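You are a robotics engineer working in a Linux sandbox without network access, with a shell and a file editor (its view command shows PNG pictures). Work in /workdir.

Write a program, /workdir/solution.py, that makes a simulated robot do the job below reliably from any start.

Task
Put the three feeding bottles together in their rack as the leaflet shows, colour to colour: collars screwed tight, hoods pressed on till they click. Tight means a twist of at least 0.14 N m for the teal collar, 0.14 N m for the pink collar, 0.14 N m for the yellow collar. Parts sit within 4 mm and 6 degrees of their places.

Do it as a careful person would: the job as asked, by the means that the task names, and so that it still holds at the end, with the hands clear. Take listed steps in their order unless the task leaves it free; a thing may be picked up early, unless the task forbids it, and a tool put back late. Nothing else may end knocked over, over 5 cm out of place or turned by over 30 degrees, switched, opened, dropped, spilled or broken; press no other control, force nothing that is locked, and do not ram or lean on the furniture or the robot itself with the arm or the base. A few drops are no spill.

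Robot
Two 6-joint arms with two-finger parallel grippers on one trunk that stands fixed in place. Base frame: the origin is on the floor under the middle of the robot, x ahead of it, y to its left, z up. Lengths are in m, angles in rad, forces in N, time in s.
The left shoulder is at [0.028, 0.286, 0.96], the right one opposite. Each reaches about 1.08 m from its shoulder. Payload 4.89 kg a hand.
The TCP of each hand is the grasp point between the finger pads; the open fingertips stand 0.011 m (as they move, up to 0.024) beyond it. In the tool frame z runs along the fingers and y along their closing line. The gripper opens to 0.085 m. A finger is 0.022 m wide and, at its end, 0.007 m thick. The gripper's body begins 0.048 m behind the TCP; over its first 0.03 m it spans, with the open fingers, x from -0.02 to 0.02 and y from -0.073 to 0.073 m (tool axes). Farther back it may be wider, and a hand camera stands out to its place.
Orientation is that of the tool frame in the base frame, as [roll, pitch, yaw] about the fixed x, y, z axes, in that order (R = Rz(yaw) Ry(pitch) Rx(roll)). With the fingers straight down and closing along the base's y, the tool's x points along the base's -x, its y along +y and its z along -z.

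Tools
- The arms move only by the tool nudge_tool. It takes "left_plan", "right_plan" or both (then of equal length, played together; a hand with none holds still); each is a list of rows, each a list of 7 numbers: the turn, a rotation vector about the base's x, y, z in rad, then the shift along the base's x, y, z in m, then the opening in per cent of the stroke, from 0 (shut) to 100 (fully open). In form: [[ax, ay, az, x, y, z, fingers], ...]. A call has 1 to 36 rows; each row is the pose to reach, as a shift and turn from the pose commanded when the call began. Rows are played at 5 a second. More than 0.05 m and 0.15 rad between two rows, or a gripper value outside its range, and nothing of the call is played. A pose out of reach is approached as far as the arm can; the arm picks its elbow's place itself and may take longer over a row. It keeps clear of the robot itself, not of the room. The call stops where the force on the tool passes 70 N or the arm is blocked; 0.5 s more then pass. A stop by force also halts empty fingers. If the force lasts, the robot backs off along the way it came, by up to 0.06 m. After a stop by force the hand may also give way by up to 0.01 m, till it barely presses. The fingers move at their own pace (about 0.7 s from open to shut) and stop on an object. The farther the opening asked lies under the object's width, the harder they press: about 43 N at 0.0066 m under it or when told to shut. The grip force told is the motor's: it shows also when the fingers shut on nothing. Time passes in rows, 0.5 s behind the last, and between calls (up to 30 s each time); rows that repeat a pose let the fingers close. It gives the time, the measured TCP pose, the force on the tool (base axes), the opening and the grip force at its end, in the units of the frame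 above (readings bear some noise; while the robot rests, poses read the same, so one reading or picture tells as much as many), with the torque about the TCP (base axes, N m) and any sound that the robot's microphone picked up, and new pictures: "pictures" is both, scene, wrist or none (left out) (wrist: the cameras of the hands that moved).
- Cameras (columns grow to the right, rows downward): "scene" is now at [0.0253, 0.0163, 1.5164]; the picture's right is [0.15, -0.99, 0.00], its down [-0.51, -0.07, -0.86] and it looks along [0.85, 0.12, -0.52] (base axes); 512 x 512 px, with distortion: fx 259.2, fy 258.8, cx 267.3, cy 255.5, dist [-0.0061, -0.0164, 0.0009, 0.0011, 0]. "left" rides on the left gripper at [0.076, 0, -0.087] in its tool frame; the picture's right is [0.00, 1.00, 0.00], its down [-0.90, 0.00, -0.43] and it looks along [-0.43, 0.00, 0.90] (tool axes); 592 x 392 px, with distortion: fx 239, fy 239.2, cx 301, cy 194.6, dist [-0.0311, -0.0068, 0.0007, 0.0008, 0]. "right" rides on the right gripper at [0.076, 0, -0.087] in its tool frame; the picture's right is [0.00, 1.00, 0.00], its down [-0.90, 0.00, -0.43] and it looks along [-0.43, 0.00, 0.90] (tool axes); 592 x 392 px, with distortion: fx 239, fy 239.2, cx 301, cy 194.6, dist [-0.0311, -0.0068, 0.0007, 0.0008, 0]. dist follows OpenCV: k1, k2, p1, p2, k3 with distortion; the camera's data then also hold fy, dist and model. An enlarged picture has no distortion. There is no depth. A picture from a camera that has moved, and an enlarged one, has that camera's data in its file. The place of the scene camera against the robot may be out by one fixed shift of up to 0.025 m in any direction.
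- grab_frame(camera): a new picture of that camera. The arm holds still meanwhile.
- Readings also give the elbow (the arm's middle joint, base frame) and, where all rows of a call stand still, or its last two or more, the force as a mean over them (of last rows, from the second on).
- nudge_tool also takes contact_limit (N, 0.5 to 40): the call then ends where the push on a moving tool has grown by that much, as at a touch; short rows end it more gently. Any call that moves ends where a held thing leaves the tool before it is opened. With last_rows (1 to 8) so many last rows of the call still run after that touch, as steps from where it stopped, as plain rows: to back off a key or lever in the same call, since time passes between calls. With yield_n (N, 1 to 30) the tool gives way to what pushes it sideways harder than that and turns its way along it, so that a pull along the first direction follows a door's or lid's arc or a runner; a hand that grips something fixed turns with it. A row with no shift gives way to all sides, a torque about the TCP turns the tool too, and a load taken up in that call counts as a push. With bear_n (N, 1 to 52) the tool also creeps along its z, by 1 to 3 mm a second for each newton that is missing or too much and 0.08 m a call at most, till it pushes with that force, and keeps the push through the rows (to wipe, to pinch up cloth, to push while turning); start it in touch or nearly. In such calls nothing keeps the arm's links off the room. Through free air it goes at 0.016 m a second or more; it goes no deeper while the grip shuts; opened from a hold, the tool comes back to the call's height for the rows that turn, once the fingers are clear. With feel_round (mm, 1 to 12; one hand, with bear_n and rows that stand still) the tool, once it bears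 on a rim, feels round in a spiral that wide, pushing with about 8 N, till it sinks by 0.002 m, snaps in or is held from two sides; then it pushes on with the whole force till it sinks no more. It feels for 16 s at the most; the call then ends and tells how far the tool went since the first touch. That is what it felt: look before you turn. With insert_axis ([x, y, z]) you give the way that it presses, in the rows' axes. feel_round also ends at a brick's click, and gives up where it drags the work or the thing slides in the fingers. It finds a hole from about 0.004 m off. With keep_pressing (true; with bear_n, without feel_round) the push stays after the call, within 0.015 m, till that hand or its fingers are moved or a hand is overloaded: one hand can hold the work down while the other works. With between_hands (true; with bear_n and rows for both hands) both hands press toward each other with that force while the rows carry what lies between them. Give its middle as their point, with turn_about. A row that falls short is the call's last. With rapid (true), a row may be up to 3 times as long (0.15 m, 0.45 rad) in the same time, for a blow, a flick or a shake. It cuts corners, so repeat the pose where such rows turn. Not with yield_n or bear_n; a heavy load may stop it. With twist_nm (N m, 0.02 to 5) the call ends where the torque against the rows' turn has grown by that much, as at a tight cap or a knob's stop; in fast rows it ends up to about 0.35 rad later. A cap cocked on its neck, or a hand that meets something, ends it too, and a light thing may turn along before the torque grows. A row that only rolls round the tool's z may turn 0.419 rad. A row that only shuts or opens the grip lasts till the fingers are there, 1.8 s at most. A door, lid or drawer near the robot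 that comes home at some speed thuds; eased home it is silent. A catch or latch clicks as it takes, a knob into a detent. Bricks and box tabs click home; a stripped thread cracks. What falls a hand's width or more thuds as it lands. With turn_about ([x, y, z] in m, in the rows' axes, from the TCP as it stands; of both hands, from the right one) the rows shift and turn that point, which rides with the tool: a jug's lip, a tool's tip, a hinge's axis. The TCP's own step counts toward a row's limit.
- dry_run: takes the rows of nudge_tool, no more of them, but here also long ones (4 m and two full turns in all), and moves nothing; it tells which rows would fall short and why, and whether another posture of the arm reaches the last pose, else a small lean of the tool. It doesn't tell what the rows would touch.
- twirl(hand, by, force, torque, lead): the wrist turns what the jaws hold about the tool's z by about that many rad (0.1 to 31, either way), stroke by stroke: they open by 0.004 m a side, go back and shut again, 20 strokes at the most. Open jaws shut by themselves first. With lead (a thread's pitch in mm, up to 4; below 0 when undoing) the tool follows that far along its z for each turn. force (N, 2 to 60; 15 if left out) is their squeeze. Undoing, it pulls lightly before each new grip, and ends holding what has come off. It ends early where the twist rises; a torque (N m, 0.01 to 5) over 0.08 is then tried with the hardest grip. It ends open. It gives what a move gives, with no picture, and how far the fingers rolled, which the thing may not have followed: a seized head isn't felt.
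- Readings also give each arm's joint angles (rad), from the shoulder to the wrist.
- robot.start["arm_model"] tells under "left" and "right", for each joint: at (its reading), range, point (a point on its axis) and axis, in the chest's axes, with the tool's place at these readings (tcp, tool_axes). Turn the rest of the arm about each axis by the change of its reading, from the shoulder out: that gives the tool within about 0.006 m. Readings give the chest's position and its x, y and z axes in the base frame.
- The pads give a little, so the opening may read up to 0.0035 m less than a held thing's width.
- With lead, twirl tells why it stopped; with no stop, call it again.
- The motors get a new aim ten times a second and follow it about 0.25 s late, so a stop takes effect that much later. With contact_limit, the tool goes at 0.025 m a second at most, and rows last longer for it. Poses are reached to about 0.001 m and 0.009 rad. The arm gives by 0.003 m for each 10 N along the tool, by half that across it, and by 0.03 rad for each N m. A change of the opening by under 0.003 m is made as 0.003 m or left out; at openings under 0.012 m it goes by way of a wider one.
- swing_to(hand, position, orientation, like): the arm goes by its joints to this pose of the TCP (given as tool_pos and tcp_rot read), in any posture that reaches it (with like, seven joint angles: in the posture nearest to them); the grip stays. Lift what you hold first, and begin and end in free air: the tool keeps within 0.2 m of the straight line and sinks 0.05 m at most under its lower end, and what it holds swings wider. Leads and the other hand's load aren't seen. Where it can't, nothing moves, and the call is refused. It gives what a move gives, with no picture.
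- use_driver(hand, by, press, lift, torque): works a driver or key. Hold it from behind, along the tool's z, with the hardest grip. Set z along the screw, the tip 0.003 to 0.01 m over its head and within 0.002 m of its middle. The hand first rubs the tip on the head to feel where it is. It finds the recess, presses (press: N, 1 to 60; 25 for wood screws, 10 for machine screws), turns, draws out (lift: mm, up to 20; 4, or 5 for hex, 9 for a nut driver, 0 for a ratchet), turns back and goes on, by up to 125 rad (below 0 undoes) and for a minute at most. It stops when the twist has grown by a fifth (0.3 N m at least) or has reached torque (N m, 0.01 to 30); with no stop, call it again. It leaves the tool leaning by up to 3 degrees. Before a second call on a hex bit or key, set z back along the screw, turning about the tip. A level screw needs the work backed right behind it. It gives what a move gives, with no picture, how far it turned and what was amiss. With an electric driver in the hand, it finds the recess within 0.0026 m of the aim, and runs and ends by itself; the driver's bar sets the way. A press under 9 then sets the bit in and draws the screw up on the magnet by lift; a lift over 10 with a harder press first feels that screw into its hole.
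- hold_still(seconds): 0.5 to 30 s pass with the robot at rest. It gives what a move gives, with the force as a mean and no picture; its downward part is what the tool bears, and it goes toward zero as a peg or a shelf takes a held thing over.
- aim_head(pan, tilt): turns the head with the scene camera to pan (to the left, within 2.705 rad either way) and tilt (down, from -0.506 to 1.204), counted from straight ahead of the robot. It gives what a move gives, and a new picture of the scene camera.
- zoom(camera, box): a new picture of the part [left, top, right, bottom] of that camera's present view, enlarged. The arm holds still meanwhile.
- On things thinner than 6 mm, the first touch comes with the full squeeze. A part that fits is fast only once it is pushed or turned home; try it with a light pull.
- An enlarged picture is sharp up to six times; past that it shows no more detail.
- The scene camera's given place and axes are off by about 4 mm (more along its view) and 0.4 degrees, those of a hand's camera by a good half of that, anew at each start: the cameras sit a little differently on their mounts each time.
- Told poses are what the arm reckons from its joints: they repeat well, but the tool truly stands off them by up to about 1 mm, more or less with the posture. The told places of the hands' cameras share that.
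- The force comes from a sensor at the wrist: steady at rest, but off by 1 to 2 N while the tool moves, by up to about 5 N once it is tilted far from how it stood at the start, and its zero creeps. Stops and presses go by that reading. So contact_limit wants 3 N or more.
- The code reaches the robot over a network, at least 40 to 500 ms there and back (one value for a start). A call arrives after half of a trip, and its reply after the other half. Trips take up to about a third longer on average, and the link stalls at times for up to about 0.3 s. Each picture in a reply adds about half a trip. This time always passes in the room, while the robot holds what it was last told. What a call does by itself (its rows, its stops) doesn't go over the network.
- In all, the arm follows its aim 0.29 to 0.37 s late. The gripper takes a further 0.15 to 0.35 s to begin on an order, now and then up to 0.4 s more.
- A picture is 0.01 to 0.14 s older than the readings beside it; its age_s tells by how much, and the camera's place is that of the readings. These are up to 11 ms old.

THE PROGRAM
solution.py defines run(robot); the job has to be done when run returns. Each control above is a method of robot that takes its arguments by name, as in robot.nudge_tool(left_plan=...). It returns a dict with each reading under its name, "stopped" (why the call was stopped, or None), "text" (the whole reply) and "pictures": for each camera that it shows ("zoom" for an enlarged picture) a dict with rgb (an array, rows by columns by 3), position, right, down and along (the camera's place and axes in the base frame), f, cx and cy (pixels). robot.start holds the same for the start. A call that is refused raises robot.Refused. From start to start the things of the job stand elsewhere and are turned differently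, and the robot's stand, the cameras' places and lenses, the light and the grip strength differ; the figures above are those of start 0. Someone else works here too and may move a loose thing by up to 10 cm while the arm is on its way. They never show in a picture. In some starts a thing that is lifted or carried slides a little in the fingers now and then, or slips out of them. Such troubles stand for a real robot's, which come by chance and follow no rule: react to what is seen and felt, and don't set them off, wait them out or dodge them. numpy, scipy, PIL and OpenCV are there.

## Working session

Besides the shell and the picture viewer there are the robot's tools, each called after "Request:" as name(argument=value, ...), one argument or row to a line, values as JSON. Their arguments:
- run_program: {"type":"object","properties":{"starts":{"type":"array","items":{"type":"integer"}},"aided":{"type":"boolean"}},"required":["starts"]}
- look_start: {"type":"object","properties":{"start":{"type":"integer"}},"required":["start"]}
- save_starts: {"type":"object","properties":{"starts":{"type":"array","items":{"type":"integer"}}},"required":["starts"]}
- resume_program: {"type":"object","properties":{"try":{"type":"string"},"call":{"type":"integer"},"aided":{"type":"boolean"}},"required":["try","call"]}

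Start 0 reads:
clock: 0.0
left_tool_pos: [0.5336, 0.171, 0.986]
left_tcp_rot: [3.142, 0.0, 3.14]
left_ft_force: [0.0, 0.0, 0.0]
left_ft_torque: [0.0, 0.0, 0.0]
left_grip_width: 0.0853
left_finger_force: 0.1
left_joint angles: [0.23, 0.134, 0.0, 1.836, 1.972, 1.571, 0.23]
left_elbow: [0.1141, 0.4001, 1.381]
right_tool_pos: [0.5221, -0.2866, 1.0483]
right_tcp_rot: [-3.142, 0.0, -3.141]
right_ft_force: [0.0, 0.0, 0.0]
right_ft_torque: [0.0, 0.0, 0.0]
right_grip_width: 0.0853
right_finger_force: 0.1
right_joint angles: [-0.002, -0.044, 0.0, 1.857, 1.812, 1.571, -0.002]
right_elbow: [0.042, -0.413, 1.3849]
chest position: [0.0002, 0.0001, 0.9602]
chest axes: [[1.0, 0.0, 0.0], [0.0, 1.0, 0.0], [0.0, 0.0, 1.0]]
head pan, tilt: [0.145, 0.543]
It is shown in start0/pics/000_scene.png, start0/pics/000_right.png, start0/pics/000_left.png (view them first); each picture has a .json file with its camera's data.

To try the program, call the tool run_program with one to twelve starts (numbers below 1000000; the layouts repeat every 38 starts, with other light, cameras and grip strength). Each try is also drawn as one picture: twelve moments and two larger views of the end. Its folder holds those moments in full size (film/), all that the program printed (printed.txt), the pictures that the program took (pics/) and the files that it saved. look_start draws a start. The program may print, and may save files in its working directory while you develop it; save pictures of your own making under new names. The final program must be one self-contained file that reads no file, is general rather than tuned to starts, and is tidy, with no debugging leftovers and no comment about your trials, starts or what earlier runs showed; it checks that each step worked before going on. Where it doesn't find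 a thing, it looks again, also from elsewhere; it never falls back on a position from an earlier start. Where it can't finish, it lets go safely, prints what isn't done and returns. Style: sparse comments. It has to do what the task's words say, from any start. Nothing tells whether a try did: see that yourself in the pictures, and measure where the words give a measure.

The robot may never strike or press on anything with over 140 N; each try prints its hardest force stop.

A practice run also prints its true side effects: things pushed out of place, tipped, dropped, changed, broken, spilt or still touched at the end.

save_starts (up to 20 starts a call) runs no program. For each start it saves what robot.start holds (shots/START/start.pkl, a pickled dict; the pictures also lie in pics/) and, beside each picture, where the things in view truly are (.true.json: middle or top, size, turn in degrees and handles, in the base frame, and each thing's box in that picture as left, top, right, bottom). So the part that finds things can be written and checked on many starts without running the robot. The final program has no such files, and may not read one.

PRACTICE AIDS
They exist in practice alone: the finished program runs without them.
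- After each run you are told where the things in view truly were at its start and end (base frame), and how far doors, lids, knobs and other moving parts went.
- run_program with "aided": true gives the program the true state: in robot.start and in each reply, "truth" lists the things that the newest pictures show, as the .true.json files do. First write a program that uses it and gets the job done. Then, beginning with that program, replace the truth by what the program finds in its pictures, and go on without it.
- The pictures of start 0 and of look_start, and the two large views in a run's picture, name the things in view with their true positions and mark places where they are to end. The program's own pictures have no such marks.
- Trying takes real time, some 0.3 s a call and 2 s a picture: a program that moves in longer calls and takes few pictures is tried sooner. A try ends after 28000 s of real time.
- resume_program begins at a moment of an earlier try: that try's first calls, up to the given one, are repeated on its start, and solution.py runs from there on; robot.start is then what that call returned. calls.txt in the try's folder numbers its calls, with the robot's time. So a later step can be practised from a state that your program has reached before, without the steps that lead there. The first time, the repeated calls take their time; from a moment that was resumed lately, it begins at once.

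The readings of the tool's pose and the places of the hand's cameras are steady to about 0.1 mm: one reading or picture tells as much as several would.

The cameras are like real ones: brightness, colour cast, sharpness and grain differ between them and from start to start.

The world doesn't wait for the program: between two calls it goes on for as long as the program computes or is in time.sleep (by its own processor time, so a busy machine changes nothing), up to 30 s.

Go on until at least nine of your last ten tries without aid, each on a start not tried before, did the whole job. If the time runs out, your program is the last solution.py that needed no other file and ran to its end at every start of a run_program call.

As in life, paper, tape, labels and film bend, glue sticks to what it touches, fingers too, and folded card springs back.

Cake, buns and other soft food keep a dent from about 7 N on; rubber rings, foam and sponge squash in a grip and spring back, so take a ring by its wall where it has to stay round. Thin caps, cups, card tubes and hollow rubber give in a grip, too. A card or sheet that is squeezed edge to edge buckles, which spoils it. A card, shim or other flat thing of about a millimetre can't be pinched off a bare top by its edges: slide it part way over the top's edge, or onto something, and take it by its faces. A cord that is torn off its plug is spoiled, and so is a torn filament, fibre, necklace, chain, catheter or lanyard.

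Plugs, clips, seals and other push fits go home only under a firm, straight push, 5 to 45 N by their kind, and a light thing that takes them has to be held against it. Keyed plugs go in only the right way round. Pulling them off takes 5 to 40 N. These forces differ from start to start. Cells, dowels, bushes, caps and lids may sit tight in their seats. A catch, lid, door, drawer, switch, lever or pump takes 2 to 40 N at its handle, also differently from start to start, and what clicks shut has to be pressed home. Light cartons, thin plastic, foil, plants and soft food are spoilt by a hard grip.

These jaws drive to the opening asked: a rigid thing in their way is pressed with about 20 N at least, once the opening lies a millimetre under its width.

```bash
cd /workdir; ls -laR . | head -50; for f in start0/pics/*.json; do echo $f; cat $f; echo; done; nproc; free -g; python3 -V
```

```text
.:
total 16
drwxr-xr-x  4 agent agent 4096 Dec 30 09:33 .
drwxr-xr-x 22 root  root  4096 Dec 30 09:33 ..
drwxr-xr-x  2 agent agent 4096 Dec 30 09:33 pics
drwxr-xr-x  3 agent agent 4096 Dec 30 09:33 start0

./pics:
total 8
drwxr-xr-x 2 agent agent 4096 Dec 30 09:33 .
drwxr-xr-x 4 agent agent 4096 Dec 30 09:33 ..

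./start0:
total 12
drwxr-xr-x 3 agent agent 4096 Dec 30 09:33 .
drwxr-xr-x 4 agent agent 4096 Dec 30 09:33 ..
drwxr-xr-x 2 agent agent 4096 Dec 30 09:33 pics

./start0/pics:
total 928
drwxr-xr-x 2 agent agent   4096 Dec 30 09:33 .
drwxr-xr-x 3 agent agent   4096 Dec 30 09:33 ..
-rw-r--r-- 1 agent agent    276 Jan  1  1970 000_left.json
-rw-r--r-- 1 agent agent 267264 Jan  1  1970 000_left.png
-rw-r--r-- 1 agent agent    275 Jan  1  1970 000_right.json
-rw-r--r-- 1 agent agent 285482 Jan  1  1970 000_right.png
-rw-r--r-- 1 agent agent    277 Jan  1  1970 000_scene.json
-rw-r--r-- 1 agent agent 369771 Jan  1  1970 000_scene.png
start0/pics/000_left.json
{"position": [0.4568, 0.1723, 1.0727], "right": [0.0021, 1.0, -0.0003], "down": [0.9022, -0.0017, 0.4314], "along": [0.4314, -0.0012, -0.9022], "f": 239.0, "cx": 301.0, "cy": 194.6, "fy": 239.2, "dist": [-0.0311, -0.0068, 0.0007, 0.0008, 0], "model": "radial", "age_s": 0.129}
start0/pics/000_right.json
{"position": [0.4458, -0.286, 1.1362], "right": [0.0006, 1.0, 0.0001], "down": [0.9023, -0.0005, 0.4311], "along": [0.4311, -0.0001, -0.9023], "f": 239.0, "cx": 301.0, "cy": 194.6, "fy": 239.2, "dist": [-0.0311, -0.0068, 0.0007, 0.0008, 0], "model": "radial", "age_s": 0.113}
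start0/pics/000_scene.json
{"position": [0.0253, 0.0163, 1.5164], "right": [0.1451, -0.9894, 0.0], "down": [-0.5108, -0.0749, -0.8564], "along": [0.8474, 0.1242, -0.5163], "f": 259.2, "cx": 267.3, "cy": 255.5, "fy": 258.8, "dist": [-0.0061, -0.0164, 0.0009, 0.0011, 0], "model": "radial", "age_s": 0.103}
2
               total        used        free      shared  buff/cache   available
Mem:               3           0           3           0           0           3
Swap:              0           0           0
Python 3.13.15
```

View /workdir/start0/pics/000_scene.png

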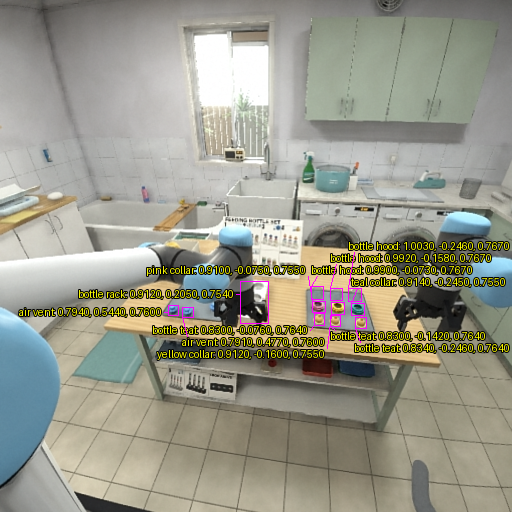

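View /workdir/start0/pics/000_right.png

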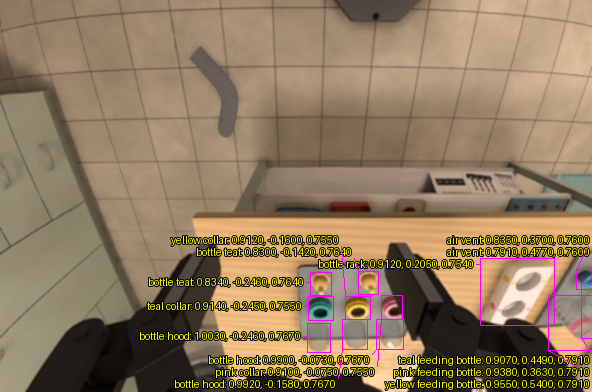

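View /workdir/start0/pics/000_left.png

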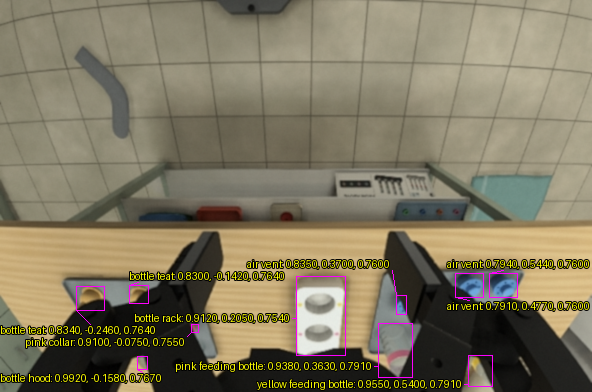

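Request:
save_starts(
  starts=[0,1,2,3,4,5,6,7,8,9,10,11,12,13,14,15,16,17,18,19],
)

```text
shots/0: start.pkl, pics/000_scene.true.json, pics/000_right.true.json, pics/000_left.true.json
shots/1: start.pkl, pics/000_scene.true.json, pics/000_right.true.json, pics/000_left.true.json
shots/2: start.pkl, pics/000_scene.true.json, pics/000_right.true.json, pics/000_left.true.json
shots/3: start.pkl, pics/000_scene.true.json, pics/000_right.true.json, pics/000_left.true.json
shots/4: start.pkl, pics/000_scene.true.json, pics/000_right.true.json, pics/000_left.true.json
shots/5: start.pkl, pics/000_scene.true.json, pics/000_right.true.json, pics/000_left.true.json
shots/6: start.pkl, pics/000_scene.true.json, pics/000_right.true.json, pics/000_left.true.json
shots/7: start.pkl, pics/000_scene.true.json, pics/000_right.true.json, pics/000_left.true.json
shots/8: start.pkl, pics/000_scene.true.json, pics/000_right.true.json, pics/000_left.true.json
shots/9: start.pkl, pics/000_scene.true.json, pics/000_right.true.json, pics/000_left.true.json
shots/10: start.pkl, pics/000_scene.true.json, pics/000_right.true.json, pics/000_left.true.json
shots/11: start.pkl, pics/000_scene.true.json, pics/000_right.true.json, pics/000_left.true.json
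shots/12: start.pkl, pics/000_scene.true.json, pics/000_right.true.json, pics/000_left.true.json
shots/13: start.pkl, pics/000_scene.true.json, pics/000_right.true.json, pics/000_left.true.json
shots/14: start.pkl, pics/000_scene.true.json, pics/000_right.true.json, pics/000_left.true.json
shots/15: start.pkl, pics/000_scene.true.json, pics/000_right.true.json, pics/000_left.true.json
shots/16: start.pkl, pics/000_scene.true.json, pics/000_right.true.json, pics/000_left.true.json
shots/17: start.pkl, pics/000_scene.true.json, pics/000_right.true.json, pics/000_left.true.json
shots/18: start.pkl, pics/000_scene.true.json, pics/000_right.true.json, pics/000_left.true.json
shots/19: start.pkl, pics/000_scene.true.json, pics/000_right.true.json, pics/000_left.true.json
```

Request:
look_start(
  start=1,
)

```text
clock: 0.0
left_tool_pos: [0.6421, 0.2591, 0.9891]
left_tcp_rot: [3.141, 0.0, 3.142]
left_ft_force: [0.0, 0.0, 0.0]
left_ft_torque: [0.0, 0.0, 0.0]
left_grip_width: 0.0851
left_finger_force: 0.0
left_joint angles: [0.045, 0.29, 0.0, 1.637, 1.927, 1.571, 0.047]
left_elbow: [0.181, 0.4069, 1.3671]
right_tool_pos: [0.5865, -0.2552, 1.0501]
right_tcp_rot: [-3.14, 0.0, -3.141]
right_ft_force: [0.0, 0.0, 0.0]
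right_ft_torque: [0.0, 0.0, 0.0]
right_grip_width: 0.0851
right_finger_force: 0.1
right_joint angles: [0.058, 0.126, 0.0, 1.676, 1.801, 1.573, 0.058]
right_elbow: [0.1129, -0.4101, 1.382]
chest position: [-0.0003, -0.0001, 0.9599]
chest axes: [[1.0, 0.0, 0.0], [0.0, 1.0, 0.0], [0.0, 0.0, 1.0]]
head pan, tilt: [0.182, 0.75]
pictures: runs/002_start1/pics/000_scene.png, runs/002_start1/pics/000_right.png, runs/002_start1/pics/000_left.png
```

```bash
cd /workdir; ls shots/0 shots/0/pics runs runs/*; cat shots/0/pics/000_scene.true.json; python3 -c "
import pickle
d=pickle.load(open('shots/0/start.pkl','rb'))
for k,v in d.items():
    if k=='pictures':
        for kk,vv in v.items(): print(kk,{a:(b if a!='rgb' else b.shape) for a,b in vv.items()})
    else: print(k,v)
"
```

```text
runs:
002_start1

runs/002_start1:
pics

shots/0:
pics
start.pkl

shots/0/pics:
000_left.json
000_left.png
000_left.true.json
000_right.json
000_right.png
000_right.true.json
000_scene.json
000_scene.png
000_scene.true.json
{"time_s": 0.0, "things": [{"name": "bottle rack", "centre": [0.912, 0.205, 0.754], "size": [0.256, 0.086, 0.028], "yaw": -180.0, "tilt": 0, "foot_top_z": [0.74, 0.768], "box": [240, 281, 268, 323]}, {"name": "teal feeding bottle", "centre": [0.907, 0.449, 0.791], "size": [0.054, 0.054, 0.095], "yaw": -114.0, "tilt": 0, "foot_top_z": [0.744, 0.839]}, {"name": "air vent", "centre": [0.794, 0.544, 0.76], "size": [0.043, 0.043, 0.033], "yaw": -159.0, "tilt": 0, "foot_top_z": [0.744, 0.777], "box": [168, 305, 178, 315]}, {"name": "bottle teat", "centre": [0.83, -0.076, 0.764], "size": [0.043, 0.043, 0.04], "yaw": -89.0, "tilt": 0, "foot_top_z": [0.744, 0.784], "box": [314, 313, 324, 325]}, {"name": "pink feeding bottle", "centre": [0.938, 0.363, 0.791], "size": [0.054, 0.054, 0.095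], "yaw": -13.0, "tilt": 0, "foot_top_z": [0.744, 0.839]}, {"name": "air vent", "centre": [0.791, 0.477, 0.76], "size": [0.043, 0.043, 0.033], "yaw": 161.0, "tilt": 0, "foot_top_z": [0.744, 0.777], "box": [182, 307, 193, 317]}, {"name": "bottle teat", "centre": [0.83, -0.142, 0.764], "size": [0.043, 0.043, 0.04], "yaw": 80.0, "tilt": 0, "foot_top_z": [0.744, 0.784], "box": [330, 315, 340, 326]}, {"name": "yellow feeding bottle", "centre": [0.955, 0.54, 0.791], "size": [0.054, 0.054, 0.095], "yaw": -90.0, "tilt": 0, "foot_top_z": [0.744, 0.839]}, {"name": "air vent", "centre": [0.835, 0.37, 0.76], "size": [0.043, 0.043, 0.033], "yaw": -90.0, "tilt": 0, "foot_top_z": [0.744, 0.777]}, {"name": "bottle teat", "centre": [0.834, -0.246, 0.764], "size": [0.043, 0.043, 0.04], "yaw": -89.0, "tilt": 0, "foot_top_z": [0.744, 0.784], "box": [355, 317, 366, 328]}, {"name": "teal collar", "centre": [0.914, -0.245, 0.755], "size": [0.055, 0.055, 0.022], "yaw": -89.0, "tilt": 0, "foot_top_z": [0.744, 0.766], "box": [351, 303, 364, 315]}, {"name": "bottle hood", "centre": [0.99, -0.073, 0.767], "size": [0.055, 0.055, 0.046], "yaw": -89.0, "tilt": 0, "foot_top_z": [0.744, 0.79], "box": [311, 286, 323, 299]}, {"name": "pink collar", "centre": [0.91, -0.075, 0.755], "size": [0.055, 0.055, 0.022], "yaw": -89.0, "tilt": 0, "foot_top_z": [0.744, 0.766], "box": [312, 301, 325, 312]}, {"name": "bottle hood", "centre": [0.992, -0.158, 0.767], "size": [0.055, 0.055, 0.046], "yaw": -89.0, "tilt": 0, "foot_top_z": [0.744, 0.79], "box": [330, 288, 342, 300]}, {"name": "yellow collar", "centre": [0.912, -0.16, 0.755], "size": [0.055, 0.055, 0.022], "yaw": -89.0, "tilt": 0, "foot_top_z": [0.744, 0.766], "box": [331, 302, 344, 314]}, {"name": "bottle hood", "centre": [1.003, -0.246, 0.767], "size": [0.055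, 0.055, 0.046], "yaw": 88.0, "tilt": 0, "foot_top_z": [0.744, 0.79], "box": [348, 288, 361, 301]}]}stopped None
text clock: 0.0
left_tool_pos: [0.5336, 0.171, 0.986]
left_tcp_rot: [3.142, 0.0, 3.14]
left_ft_force: [0.0, 0.0, 0.0]
left_ft_torque: [0.0, 0.0, 0.0]
left_grip_width: 0.0853
left_finger_force: 0.1
left_joint angles: [0.23, 0.134, 0.0, 1.836, 1.972, 1.571, 0.23]
left_elbow: [0.1141, 0.4001, 1.381]
right_tool_pos: [0.5221, -0.2866, 1.0483]
right_tcp_rot: [-3.142, 0.0, -3.141]
right_ft_force: [0.0, 0.0, 0.0]
right_ft_torque: [0.0, 0.0, 0.0]
right_grip_width: 0.0853
right_finger_force: 0.1
right_joint angles: [-0.002, -0.044, 0.0, 1.857, 1.812, 1.571, -0.002]
right_elbow: [0.042, -0.413, 1.3849]
chest position: [0.0002, 0.0001, 0.9602]
chest axes: [[1.0, 0.0, 0.0], [0.0, 1.0, 0.0], [0.0, 0.0, 1.0]]
head pan, tilt: [0.145, 0.543]
clock 0.0
left_tool_pos [0.5336, 0.171, 0.986]
left_tcp_rot [3.142, 0.0, 3.14]
left_ft_force [0.0, 0.0, 0.0]
left_ft_torque [0.0, 0.0, 0.0]
left_grip_width 0.0853
left_finger_force 0.1
left_joint angles [0.23, 0.134, 0.0, 1.836, 1.972, 1.571, 0.23]
left_elbow [0.1141, 0.4001, 1.381]
right_tool_pos [0.5221, -0.2866, 1.0483]
right_tcp_rot [-3.142, 0.0, -3.141]
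right_ft_force [0.0, 0.0, 0.0]
right_ft_torque [0.0, 0.0, 0.0]
right_grip_width 0.0853
right_finger_force 0.1
right_joint angles [-0.002, -0.044, 0.0, 1.857, 1.812, 1.571, -0.002]
right_elbow [0.042, -0.413, 1.3849]
chest position [0.0002, 0.0001, 0.9602]
chest axes [[1.0, 0.0, 0.0], [0.0, 1.0, 0.0], [0.0, 0.0, 1.0]]
head pan, tilt [0.145, 0.543]
scene {'position': array([0.0253, 0.0163, 1.5164]), 'right': array([ 0.1451, -0.9894,  0.    ]), 'down': array([-0.5108, -0.0749, -0.8564]), 'along': array([ 0.8474,  0.1242, -0.5163]), 'f': 259.2, 'cx': 267.3, 'cy': 255.5, 'fy': 258.8, 'dist': array([-0.0061, -0.0164,  0.0009,  0.0011,  0.    ]), 'model': 'radial', 'age_s': 0.103, 'rgb': (512, 512, 3)}
right {'position': array([ 0.4458, -0.286 ,  1.1362]), 'right': array([6.e-04, 1.e+00, 1.e-04]), 'down': array([ 9.023e-01, -5.000e-04,  4.311e-01]), 'along': array([ 4.311e-01, -1.000e-04, -9.023e-01]), 'f': 239.0, 'cx': 301.0, 'cy': 194.6, 'fy': 239.2, 'dist': array([-0.0311, -0.0068,  0.0007,  0.0008,  0.    ]), 'model': 'radial', 'age_s': 0.113, 'rgb': (392, 592, 3)}
left {'position': array([0.4568, 0.1723, 1.0727]), 'right': array([ 2.1e-03,  1.0e+00, -3.0e-04]), 'down': array([ 0.9022, -0.0017,  0.4314]), 'along': array([ 0.4314, -0.0012, -0.9022]), 'f': 239.0, 'cx': 301.0, 'cy': 194.6, 'fy': 239.2, 'dist': array([-0.0311, -0.0068,  0.0007,  0.0008,  0.    ]), 'model': 'radial', 'age_s': 0.129, 'rgb': (392, 592, 3)}
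arm_model {'left': {'at': [0.23073, 0.13509, 0.0, 1.83661, 1.97152, 1.57027, 0.22969], 'range': [[-2.96706, 2.96706], [-1.65806, 1.95477], [0.0, 0.0], [0.03491, 2.86234], [-1.15192, 4.76475], [-2.96706, 2.96706], [-3.05433, 3.05433]], 'point': [[0.06, 0.42, 0.0], [0.0284, 0.2857, 0.0], [0.0284, 0.2857, 0.0], [0.1141, 0.4001, 0.4211], [0.4654, 0.3175, 0.2681], [0.4364, 0.1939, 0.2681], [0.5337, 0.171, 0.1681]], 'axis': [[0.0, 0.0, -1.0], [0.2287, 0.9735, 0.0], [0.0, 0.0, 0.0], [0.2287, 0.9735, 0.0], [-0.2287, -0.9735, 0.0], [0.9735, -0.2287, -0.0002], [0.0003, 0.0005, 1.0]], 'slides': [False, False, False, False, False, False, False], 'tcp': [0.5337, 0.1709, 0.0261], 'tool_axes': [[-1.0, 0.001, 0.0003], [0.001, 1.0, -0.0005], [-0.0003, -0.0005, -1.0]]}, 'right': {'at': [-0.00105, -0.04346, 0.0, 1.85633, 1.81252, 1.57062, -0.00175], 'range': [[-2.96706, 2.96706], [-1.65806, 1.95477], [0.0, 0.0], [0.03491, 2.86234], [-1.15192, 4.76475], [-2.96706, 2.96706], [-3.05433, 3.05433]], 'point': [[0.06, -0.42, 0.0], [0.0601, -0.282, 0.0], [0.0601, -0.282, 0.0], [0.0415, -0.413, 0.4246], [0.4221, -0.4134, 0.3306], [0.4222, -0.2864, 0.3306], [0.5222, -0.2864, 0.2306]], 'axis': [[0.0, 0.0, 1.0], [0.001, 1.0, 0.0], [0.0, 0.0, 0.0], [0.001, 1.0, 0.0], [-0.001, -1.0, 0.0], [-1.0, 0.001, 0.0004], [-0.0004, 0.0001, -1.0]], 'slides': [False, False, False, False, False, False, False], 'tcp': [0.5221, -0.2864, 0.0886], 'tool_axes': [[-1.0, -0.0007, 0.0004], [-0.0007, 1.0, 0.0001], [-0.0004, 0.0001, -1.0]]}}
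```

View /workdir/runs/002_start1/pics/000_scene.png

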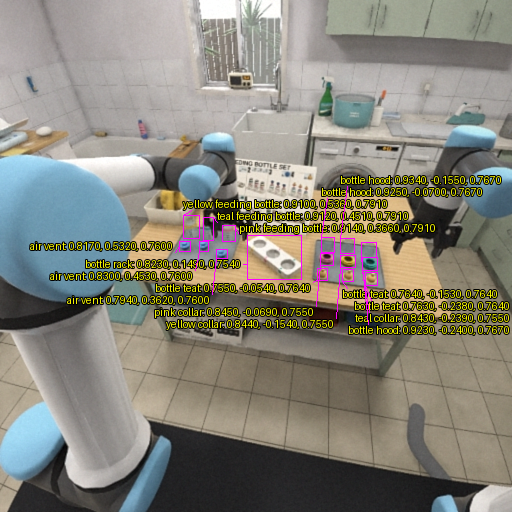

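Request:
save_starts(
  starts=[20,21,22,23,24,25,26,27,28,29,30,31,32,33,34,35,36,37],
)

```text
shots/20: start.pkl, pics/000_scene.true.json, pics/000_right.true.json, pics/000_left.true.json
shots/21: start.pkl, pics/000_scene.true.json, pics/000_right.true.json, pics/000_left.true.json
shots/22: start.pkl, pics/000_scene.true.json, pics/000_right.true.json, pics/000_left.true.json
shots/23: start.pkl, pics/000_scene.true.json, pics/000_right.true.json, pics/000_left.true.json
shots/24: start.pkl, pics/000_scene.true.json, pics/000_right.true.json, pics/000_left.true.json
shots/25: start.pkl, pics/000_scene.true.json, pics/000_right.true.json, pics/000_left.true.json
shots/26: start.pkl, pics/000_scene.true.json, pics/000_right.true.json, pics/000_left.true.json
shots/27: start.pkl, pics/000_scene.true.json, pics/000_right.true.json, pics/000_left.true.json
shots/28: start.pkl, pics/000_scene.true.json, pics/000_right.true.json, pics/000_left.true.json
shots/29: start.pkl, pics/000_scene.true.json, pics/000_right.true.json, pics/000_left.true.json
shots/30: start.pkl, pics/000_scene.true.json, pics/000_right.true.json, pics/000_left.true.json
shots/31: start.pkl, pics/000_scene.true.json, pics/000_right.true.json, pics/000_left.true.json
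shots/32: start.pkl, pics/000_scene.true.json, pics/000_right.true.json, pics/000_left.true.json
shots/33: start.pkl, pics/000_scene.true.json, pics/000_right.true.json, pics/000_left.true.json
shots/34: start.pkl, pics/000_scene.true.json, pics/000_right.true.json, pics/000_left.true.json
shots/35: start.pkl, pics/000_scene.true.json, pics/000_right.true.json, pics/000_left.true.json
shots/36: start.pkl, pics/000_scene.true.json, pics/000_right.true.json, pics/000_left.true.json
shots/37: start.pkl, pics/000_scene.true.json, pics/000_right.true.json, pics/000_left.true.json
```

```bash
cd /workdir; cat > solution.py <<'E'
import numpy as np
def run(robot):
    r=robot.nudge_tool(left_plan=[[0,0,0,-0.01*i,0.03*i,0.0,100] for i in range(1,9)],right_plan=[[0,0,0,-0.01*i,-0.02*i,0.0,100] for i in range(1,9)],pictures="scene")
    print(r['text'])
    r=robot.zoom(camera="scene",box=[215,205,315,285]); print(r['text'])
    r=robot.zoom(camera="scene",box=[220,215,270,265]); print(r['text'])
    r=robot.zoom(camera="scene",box=[260,215,310,265]); print(r['text'])
    r=robot.zoom(camera="scene",box=[150,250,240,340]); print(r['text'])
    r=robot.zoom(camera="scene",box=[295,260,385,350]); print(r['text'])
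    r=robot.zoom(camera="scene",box=[215,260,305,350]); print(r['text'])
    print({k:v for k,v in r['pictures']['zoom'].items() if k!='rgb'}, r['pictures']['zoom']['rgb'].shape)
E

```

```text
(no output)
```

Request:
run_program(
  starts=[0],
  aided=true,
)

```text
start 0: the program ran to its end; ended at 3 s after 7 calls; force stops 0; side effects: none; picture: runs/004_start0/film.png
truly, at the start (base frame, m): bottle rack middle [0.912, 0.205, 0.754], turned -180.0 degrees; teal feeding bottle middle [0.907, 0.449, 0.791], turned -114.0 degrees; air vent middle [0.794, 0.544, 0.76], turned -159.0 degrees; bottle teat middle [0.83, -0.076, 0.764], turned -89.0 degrees; pink feeding bottle middle [0.938, 0.363, 0.791], turned -13.0 degrees; air vent middle [0.791, 0.477, 0.76], turned 161.0 degrees; bottle teat middle [0.83, -0.142, 0.764], turned 80.0 degrees; yellow feeding bottle middle [0.955, 0.54, 0.791], turned -90.0 degrees; air vent middle [0.835, 0.37, 0.76], turned -90.0 degrees; bottle teat middle [0.834, -0.246, 0.764], turned -89.0 degrees; teal collar middle [0.914, -0.245, 0.755], turned -89.0 degrees; bottle hood middle [0.99, -0.073, 0.767], turned -89.0 degrees; pink collar middle [0.91, -0.075, 0.755], turned -89.0 degrees; bottle hood middle [0.992, -0.158, 0.767], turned -89.0 degrees; yellow collar middle [0.912, -0.16, 0.755], turned -89.0 degrees; bottle hood middle [1.003, -0.246, 0.767], turned 88.0 degrees
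truly, at the end (base frame, m): bottle rack middle [0.912, 0.205, 0.754], turned -180.0 degrees; teal feeding bottle middle [0.907, 0.449, 0.791], turned -114.0 degrees; air vent middle [0.794, 0.544, 0.76], turned -159.0 degrees; bottle teat middle [0.83, -0.076, 0.764], turned -89.0 degrees; pink feeding bottle middle [0.938, 0.363, 0.791], turned -13.0 degrees; air vent middle [0.791, 0.477, 0.76], turned 161.0 degrees; bottle teat middle [0.83, -0.142, 0.764], turned 80.0 degrees; yellow feeding bottle middle [0.955, 0.54, 0.791], turned -90.0 degrees; air vent middle [0.835, 0.37, 0.76], turned -90.0 degrees; bottle teat middle [0.834, -0.246, 0.764], turned -89.0 degrees; teal collar middle [0.914, -0.245, 0.755], turned -89.0 degrees; bottle hood middle [0.99, -0.073, 0.767], turned -89.0 degrees; pink collar middle [0.91, -0.075, 0.755], turned -89.0 degrees; bottle hood middle [0.992, -0.158, 0.767], turned -89.0 degrees; yellow collar middle [0.912, -0.16, 0.755], turned -89.0 degrees; bottle hood middle [1.003, -0.246, 0.767], turned 88.0 degrees
clock: 2.4
left_tool_pos: [0.4536, 0.411, 0.9859]
left_tcp_rot: [-3.138, 0.002, 3.14]
left_ft_force: [0.7, -0.4, 0.0]
left_ft_torque: [0.05, 0.1, -0.02]
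left_grip_width: 0.0853
left_finger_force: 0.0
left_joint angles: [-0.326, -0.223, 0.0, 2.176, 1.953, 1.567, -0.328]
left_elbow: [-0.0269, 0.383, 1.375]
right_tool_pos: [0.4416, -0.4464, 1.0487]
right_tcp_rot: [3.14, 0.0, -3.141]
right_ft_force: [0.2, 1.0, -0.3]
right_ft_torque: [-0.15, 0.02, 0.02]
right_grip_width: 0.0853
right_finger_force: 0.2
right_joint angles: [-0.429, -0.302, 0.0, 2.065, 1.763, 1.569, -0.429]
right_elbow: [-0.0522, -0.3609, 1.366]
left joints allow a turn about the tool's z of: [2.618, -3.316]
right joints allow a turn about the tool's z of: [3.491, -2.618]
chest position: [0.0002, 0.0001, 0.9602]
chest axes: [[1.0, 0.0, 0.0], [0.0, 1.0, 0.0], [0.0, 0.0, 1.0]]
head pan, tilt: [0.145, 0.543]
5.11 times; it has an f, cx and cy of its own
10.23 times; it has an f, cx and cy of its own
10.23 times; it has an f, cx and cy of its own
5.65 times; it has an f, cx and cy of its own
5.67 times; it has an f, cx and cy of its own
5.68 times; it has an f, cx and cy of its own
{'position': array([0.0253, 0.0163, 1.5164]), 'right': array([ 0.1451, -0.9894,  0.    ]), 'down': array([-0.5108, -0.0749, -0.8564]), 'along': array([ 0.8474,  0.1242, -0.5163]), 'f': 1472.0, 'cx': 297.7, 'cy': -25.9, 'age_s': 0.116} (512, 512, 3)
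```

```bash
cd /workdir; ls -R runs/004_start0; cat runs/004_start0/calls.txt
cat > /tmp/lay.py <<'E'
import json,pickle,numpy as np
for s in range(38):
    T={}
    d=pickle.load(open(f'shots/{s}/start.pkl','rb'))
    t=json.load(open(f'shots/{s}/pics/000_scene.true.json'))['things']
    out=[]
    def rng(key):
        P=np.array([x['centre'] for x in t if key in x['name']])
        if len(P)==0: return 'none'
        return f"{len(P)} x{P[:,0].min():.2f}-{P[:,0].max():.2f} y{P[:,1].min():.2f}:{P[:,1].max():.2f}"
    rack=[x for x in t if 'rack' in x['name']]
    print(s,'rack',[(r['centre'],r['yaw']) for r in rack],'| bot',rng('feeding'),'| vent',rng('vent'),'| teat',rng('teat'),'| col',rng('collar'),'| hood',rng('hood'))
sz={}
for s in range(38):
    t=json.load(open(f'shots/{s}/pics/000_scene.true.json'))['things']
    for x in t: sz.setdefault(x['name'],set()).add((tuple(x['size']),x['tilt']))
for k,v in sz.items(): print(k,sorted(v))
E
python3 /tmp/lay.py
```

```text
runs/004_start0:
calls.txt
film
film.png
pics
printed.txt
solution.py

runs/004_start0/film:
00_0s.png
01_0s.png
02_0s.png
03_2s.png
04_2s.png
05_2s.png
06_2s.png
07_2s.png
08_2s.png
09_3s.png
10_3s.png
11_3s.png

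runs/004_start0/pics:
000_left.json
000_left.png
000_right.json
000_right.png
000_scene.json
000_scene.png
001_scene.json
001_scene.png
002_zoom.json
002_zoom.png
003_zoom.json
003_zoom.png
004_zoom.json
004_zoom.png
005_zoom.json
005_zoom.png
006_zoom.json
006_zoom.png
007_zoom.json
007_zoom.png
1 2.4 s nudge_tool
2 2.5 s zoom
3 2.7 s zoom
4 2.9 s zoom
5 3.0 s zoom
6 3.2 s zoom
7 3.4 s zoom
0 rack [([0.912, 0.205, 0.754], -180.0)] | bot 3 x0.91-0.95 y0.36:0.54 | vent 3 x0.79-0.83 y0.37:0.54 | teat 3 x0.83-0.83 y-0.25:-0.08 | col 3 x0.91-0.91 y-0.24:-0.07 | hood 3 x0.99-1.00 y-0.25:-0.07
1 rack [([0.823, 0.149, 0.754], 52.0)] | bot 3 x0.91-0.91 y0.37:0.54 | vent 3 x0.79-0.83 y0.36:0.53 | teat 3 x0.76-0.76 y-0.24:-0.05 | col 3 x0.84-0.84 y-0.24:-0.07 | hood 3 x0.92-0.93 y-0.24:-0.07
2 rack [([0.874, 0.065, 0.754], 165.0)] | bot 3 x0.90-0.95 y0.32:0.50 | vent 3 x0.81-0.83 y0.32:0.51 | teat 3 x0.81-0.81 y-0.29:-0.12 | col 3 x0.89-0.89 y-0.29:-0.12 | hood 3 x0.97-0.97 y-0.29:-0.12
3 rack [([0.79, 0.292, 0.754], -17.0)] | bot 3 x0.85-0.88 y0.47:0.64 | vent 3 x0.73-0.78 y0.47:0.66 | teat 3 x0.71-0.72 y-0.14:0.14 | col 3 x0.79-0.79 y-0.14:0.03 | hood 3 x0.87-0.87 y-0.16:0.03
4 rack [([0.864, 0.239, 0.754], -94.0)] | bot 3 x0.91-0.91 y0.47:0.64 | vent 3 x0.74-0.82 y0.47:0.59 | teat 3 x0.76-0.77 y-0.14:0.14 | col 3 x0.84-0.84 y-0.14:0.03 | hood 3 x0.92-0.93 y-0.15:0.03
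5 rack [([0.806, 0.268, 0.754], 62.0)] | bot 3 x0.82-0.85 y0.47:0.64 | vent 3 x0.71-0.78 y0.47:0.66 | teat 3 x0.69-0.71 y-0.14:0.05 | col 3 x0.79-0.79 y-0.14:0.03 | hood 3 x0.86-0.87 y-0.16:0.03
6 rack [([0.823, 0.218, 0.754], -158.0)] | bot 3 x0.87-0.91 y0.48:0.63 | vent 3 x0.76-0.82 y0.47:0.60 | teat 3 x0.77-0.78 y-0.14:0.04 | col 3 x0.86-0.86 y-0.14:0.03 | hood 3 x0.94-0.94 y-0.14:0.03
7 rack [([0.837, 0.225, 0.754], 3.0)] | bot 3 x0.89-0.93 y0.41:0.58 | vent 3 x0.80-0.83 y0.39:0.57 | teat 3 x0.78-0.79 y-0.18:-0.01 | col 3 x0.85-0.87 y-0.18:-0.01 | hood 3 x0.94-0.95 y-0.19:-0.02
8 rack [([0.832, 0.306, 0.754], -138.0)] | bot 2 x0.86-0.88 y0.51:0.61 | vent 3 x0.74-0.79 y0.52:0.69 | teat 3 x0.76-0.76 y-0.09:0.08 | col 4 x0.84-0.84 y-0.09:0.08 | hood 3 x0.92-0.92 y-0.09:0.08
9 rack [([0.734, 0.382, 0.754], -14.0)] | bot 3 x0.84-0.87 y0.52:0.70 | vent 3 x0.71-0.78 y0.52:0.61 | teat 3 x0.72-0.72 y-0.10:0.20 | col 3 x0.80-0.80 y-0.09:0.08 | hood 3 x0.88-0.88 y-0.09:0.08
10 rack [([0.824, 0.266, 0.754], 158.0)] | bot 3 x0.91-0.93 y0.47:0.64 | vent 3 x0.79-0.83 y0.47:0.63 | teat 3 x0.73-0.77 y-0.14:0.13 | col 3 x0.84-0.85 y-0.14:0.04 | hood 3 x0.92-0.92 y-0.14:0.03
11 rack [([0.769, 0.156, 0.754], 137.0)] | bot 3 x0.85-0.87 y0.37:0.54 | vent 3 x0.73-0.74 y0.37:0.53 | teat 3 x0.73-0.73 y-0.23:-0.06 | col 3 x0.81-0.81 y-0.23:-0.06 | hood 3 x0.89-0.89 y-0.23:-0.06
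12 rack [([0.742, 0.171, 0.754], 8.0)] | bot 3 x0.83-0.88 y0.46:0.66 | vent 3 x0.71-0.73 y0.47:0.64 | teat 3 x0.70-0.71 y-0.14:0.02 | col 3 x0.79-0.79 y-0.14:0.04 | hood 3 x0.87-0.87 y-0.13:0.04
13 rack [([0.854, 0.325, 0.754], 16.0)] | bot 3 x0.87-0.91 y0.52:0.69 | vent 3 x0.79-0.84 y0.52:0.71 | teat 3 x0.77-0.77 y-0.09:0.20 | col 3 x0.84-0.85 y-0.09:0.09 | hood 3 x0.92-0.93 y-0.08:0.09
14 rack [([0.852, 0.225, 0.754], -167.0)] | bot 3 x0.91-0.91 y0.42:0.59 | vent 3 x0.75-0.83 y0.42:0.53 | teat 3 x0.76-0.78 y-0.18:0.07 | col 3 x0.84-0.85 y-0.19:-0.02 | hood 3 x0.92-0.93 y-0.19:-0.02
15 rack [([0.843, 0.254, 0.754], 13.0)] | bot 3 x0.88-0.92 y0.41:0.61 | vent 3 x0.74-0.79 y0.42:0.60 | teat 3 x0.75-0.76 y-0.19:0.09 | col 3 x0.84-0.84 y-0.19:-0.02 | hood 3 x0.92-0.92 y-0.19:-0.02
16 rack [([0.796, 0.227, 0.754], -33.0)] | bot 3 x0.82-0.85 y0.41:0.59 | vent 3 x0.73-0.76 y0.42:0.55 | teat 3 x0.69-0.71 y-0.19:0.07 | col 3 x0.79-0.79 y-0.19:-0.02 | hood 3 x0.87-0.87 y-0.19:-0.02
17 rack [([0.733, 0.216, 0.754], 170.0)] | bot 3 x0.85-0.85 y0.47:0.64 | vent 3 x0.70-0.76 y0.47:0.64 | teat 3 x0.71-0.73 y-0.12:0.05 | col 3 x0.79-0.81 y-0.13:0.04 | hood 3 x0.87-0.89 y-0.14:0.03
18 rack [([0.788, 0.204, 0.754], -142.0)] | bot 3 x0.91-0.93 y0.41:0.60 | vent 3 x0.78-0.83 y0.40:0.59 | teat 3 x0.76-0.76 y-0.18:-0.01 | col 3 x0.84-0.84 y-0.18:-0.01 | hood 3 x0.92-0.92 y-0.18:-0.01
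19 rack [([0.841, 0.2, 0.754], -95.0)] | bot 3 x0.91-0.92 y0.41:0.58 | vent 3 x0.80-0.81 y0.40:0.60 | teat 3 x0.76-0.76 y-0.19:-0.02 | col 3 x0.84-0.84 y-0.19:-0.02 | hood 3 x0.92-0.92 y-0.19:-0.02
20 rack [([0.856, 0.259, 0.754], -176.0)] | bot 3 x0.89-0.91 y0.47:0.64 | vent 3 x0.76-0.82 y0.47:0.65 | teat 3 x0.76-0.78 y-0.13:0.04 | col 3 x0.85-0.86 y-0.13:0.04 | hood 3 x0.93-0.94 y-0.13:0.04
21 rack [([0.787, 0.225, 0.754], 53.0)] | bot 3 x0.84-0.88 y0.42:0.61 | vent 3 x0.73-0.76 y0.42:0.58 | teat 3 x0.71-0.81 y-0.20:0.05 | col 3 x0.79-0.80 y-0.19:-0.02 | hood 3 x0.87-0.88 y-0.19:-0.02
22 rack [([0.739, 0.304, 0.754], 11.0)] | bot 3 x0.83-0.89 y0.51:0.69 | vent 3 x0.70-0.78 y0.50:0.61 | teat 3 x0.71-0.73 y-0.09:0.18 | col 3 x0.79-0.80 y-0.09:0.09 | hood 3 x0.87-0.87 y-0.09:0.08
23 rack [([0.794, 0.187, 0.754], -148.0)] | bot 3 x0.81-0.85 y0.37:0.54 | vent 3 x0.72-0.77 y0.37:0.54 | teat 3 x0.72-0.74 y-0.22:-0.05 | col 3 x0.80-0.82 y-0.23:-0.06 | hood 3 x0.88-0.90 y-0.24:-0.07
24 rack [([0.735, 0.094, 0.754], 131.0)] | bot 3 x0.81-0.85 y0.31:0.49 | vent 3 x0.71-0.76 y0.32:0.50 | teat 3 x0.70-0.71 y-0.29:-0.12 | col 3 x0.79-0.79 y-0.29:-0.12 | hood 3 x0.87-0.88 y-0.29:-0.12
25 rack [([0.814, 0.25, 0.754], -169.0)] | bot 3 x0.91-0.93 y0.42:0.59 | vent 3 x0.74-0.84 y0.42:0.58 | teat 3 x0.79-0.80 y-0.19:-0.02 | col 3 x0.87-0.88 y-0.19:-0.02 | hood 3 x0.95-0.95 y-0.19:-0.02
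26 rack [([0.821, 0.222, 0.754], 178.0)] | bot 3 x0.85-0.91 y0.36:0.54 | vent 3 x0.75-0.82 y0.37:0.57 | teat 3 x0.75-0.78 y-0.23:0.05 | col 3 x0.86-0.87 y-0.24:-0.07 | hood 3 x0.94-0.95 y-0.24:-0.07
27 rack [([0.821, 0.267, 0.754], -32.0)] | bot 3 x0.80-0.88 y0.46:0.61 | vent 3 x0.72-0.77 y0.47:0.65 | teat 3 x0.72-0.72 y-0.13:0.06 | col 3 x0.79-0.80 y-0.13:0.04 | hood 3 x0.87-0.88 y-0.12:0.04
28 rack [([0.832, 0.295, 0.754], -1.0)] | bot 3 x0.89-0.92 y0.48:0.63 | vent 3 x0.75-0.79 y0.47:0.64 | teat 3 x0.73-0.97 y-0.14:0.15 | col 3 x0.84-0.84 y-0.14:0.03 | hood 3 x0.92-0.93 y-0.14:0.03
29 rack [([0.873, 0.117, 0.754], -101.0)] | bot 3 x0.85-0.91 y0.31:0.49 | vent 3 x0.74-0.84 y0.32:0.52 | teat 3 x0.70-0.76 y-0.29:0.07 | col 3 x0.84-0.84 y-0.29:-0.12 | hood 3 x0.92-0.92 y-0.29:-0.12
30 rack [([0.818, 0.153, 0.754], 10.0)] | bot 3 x0.80-0.85 y0.33:0.49 | vent 3 x0.70-0.77 y0.32:0.51 | teat 3 x0.70-0.73 y-0.28:-0.01 | col 3 x0.81-0.81 y-0.28:-0.11 | hood 3 x0.89-0.89 y-0.28:-0.11
31 rack [([0.791, 0.156, 0.754], 144.0)] | bot 3 x0.85-0.85 y0.37:0.54 | vent 3 x0.69-0.77 y0.37:0.56 | teat 3 x0.72-0.73 y-0.23:-0.03 | col 3 x0.80-0.81 y-0.23:-0.06 | hood 3 x0.88-0.89 y-0.23:-0.06
32 rack [([0.873, 0.207, 0.754], -34.0)] | bot 3 x0.91-0.93 y0.42:0.59 | vent 3 x0.74-0.83 y0.42:0.52 | teat 3 x0.76-0.76 y-0.19:-0.02 | col 3 x0.84-0.84 y-0.19:-0.02 | hood 3 x0.92-0.92 y-0.19:-0.02
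33 rack [([0.873, 0.227, 0.754], 37.0)] | bot 3 x0.89-0.91 y0.48:0.64 | vent 3 x0.79-0.82 y0.47:0.64 | teat 3 x0.76-0.77 y-0.13:0.04 | col 3 x0.83-0.85 y-0.13:0.04 | hood 3 x0.92-0.93 y-0.14:0.03
34 rack [([0.842, 0.142, 0.754], 4.0)] | bot 3 x0.90-0.91 y0.36:0.53 | vent 3 x0.79-0.83 y0.35:0.53 | teat 3 x0.74-0.76 y-0.24:0.03 | col 3 x0.84-0.84 y-0.24:-0.07 | hood 3 x0.92-0.92 y-0.24:-0.07
35 rack [([0.779, 0.159, 0.754], 175.0)] | bot 3 x0.85-0.87 y0.36:0.53 | vent 3 x0.70-0.77 y0.37:0.56 | teat 3 x0.69-0.71 y-0.24:0.03 | col 3 x0.79-0.79 y-0.24:-0.07 | hood 3 x0.87-0.88 y-0.23:-0.07
36 rack [([0.816, 0.245, 0.754], -160.0)] | bot 3 x0.83-0.89 y0.41:0.60 | vent 3 x0.70-0.78 y0.41:0.60 | teat 3 x0.70-0.71 y-0.17:0.10 | col 3 x0.78-0.80 y-0.18:-0.01 | hood 3 x0.86-0.88 y-0.19:-0.02
37 rack [([0.871, 0.335, 0.754], -157.0)] | bot 3 x0.90-0.92 y0.51:0.69 | vent 3 x0.75-0.82 y0.51:0.69 | teat 3 x0.76-0.78 y-0.09:0.08 | col 3 x0.85-0.86 y-0.09:0.08 | hood 3 x0.93-0.95 y-0.09:0.08
bottle rack [((0.256, 0.086, 0.028), 0)]
teal feeding bottle [((0.054, 0.054, 0.095), 0)]
air vent [((0.043, 0.043, 0.033), 0)]
bottle teat [((0.043, 0.043, 0.04), 0)]
pink feeding bottle [((0.054, 0.054, 0.095), 0)]
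yellow feeding bottle [((0.054, 0.054, 0.095), 0)]
teal collar [((0.055, 0.055, 0.022), 0)]
bottle hood [((0.055, 0.055, 0.046), 0)]
pink collar [((0.055, 0.055, 0.022), 0)]
yellow collar [((0.055, 0.055, 0.022), 0)]
collar tray [((0.27, 0.245, 0.011), 0)]
```

```bash
cd /workdir; mkdir -p v; cat > mont.py <<'E'
import sys
from PIL import Image
def mont(files,out,cols=3,scale=1.0):
    ims=[Image.open(f).convert('RGB') if isinstance(f,str) else f for f in files]
    ims=[i.resize((int(i.width*scale),int(i.height*scale)),Image.LANCZOS) for i in ims]
    w=max(i.width for i in ims);h=max(i.height for i in ims)
    rows=(len(ims)+cols-1)//cols
    M=Image.new('RGB',(w*cols,h*rows))
    for k,i in enumerate(ims): M.paste(i,((k%cols)*w,(k//cols)*h))
    M.save(out)
if __name__=='__main__':
    mont(sys.argv[4:],sys.argv[1],int(sys.argv[2]),float(sys.argv[3]))
E
python3 mont.py v/a.png 3 1 runs/004_start0/pics/00[2-7]_zoom.png
```

```text
(no output)
```

View /workdir/v/a.png

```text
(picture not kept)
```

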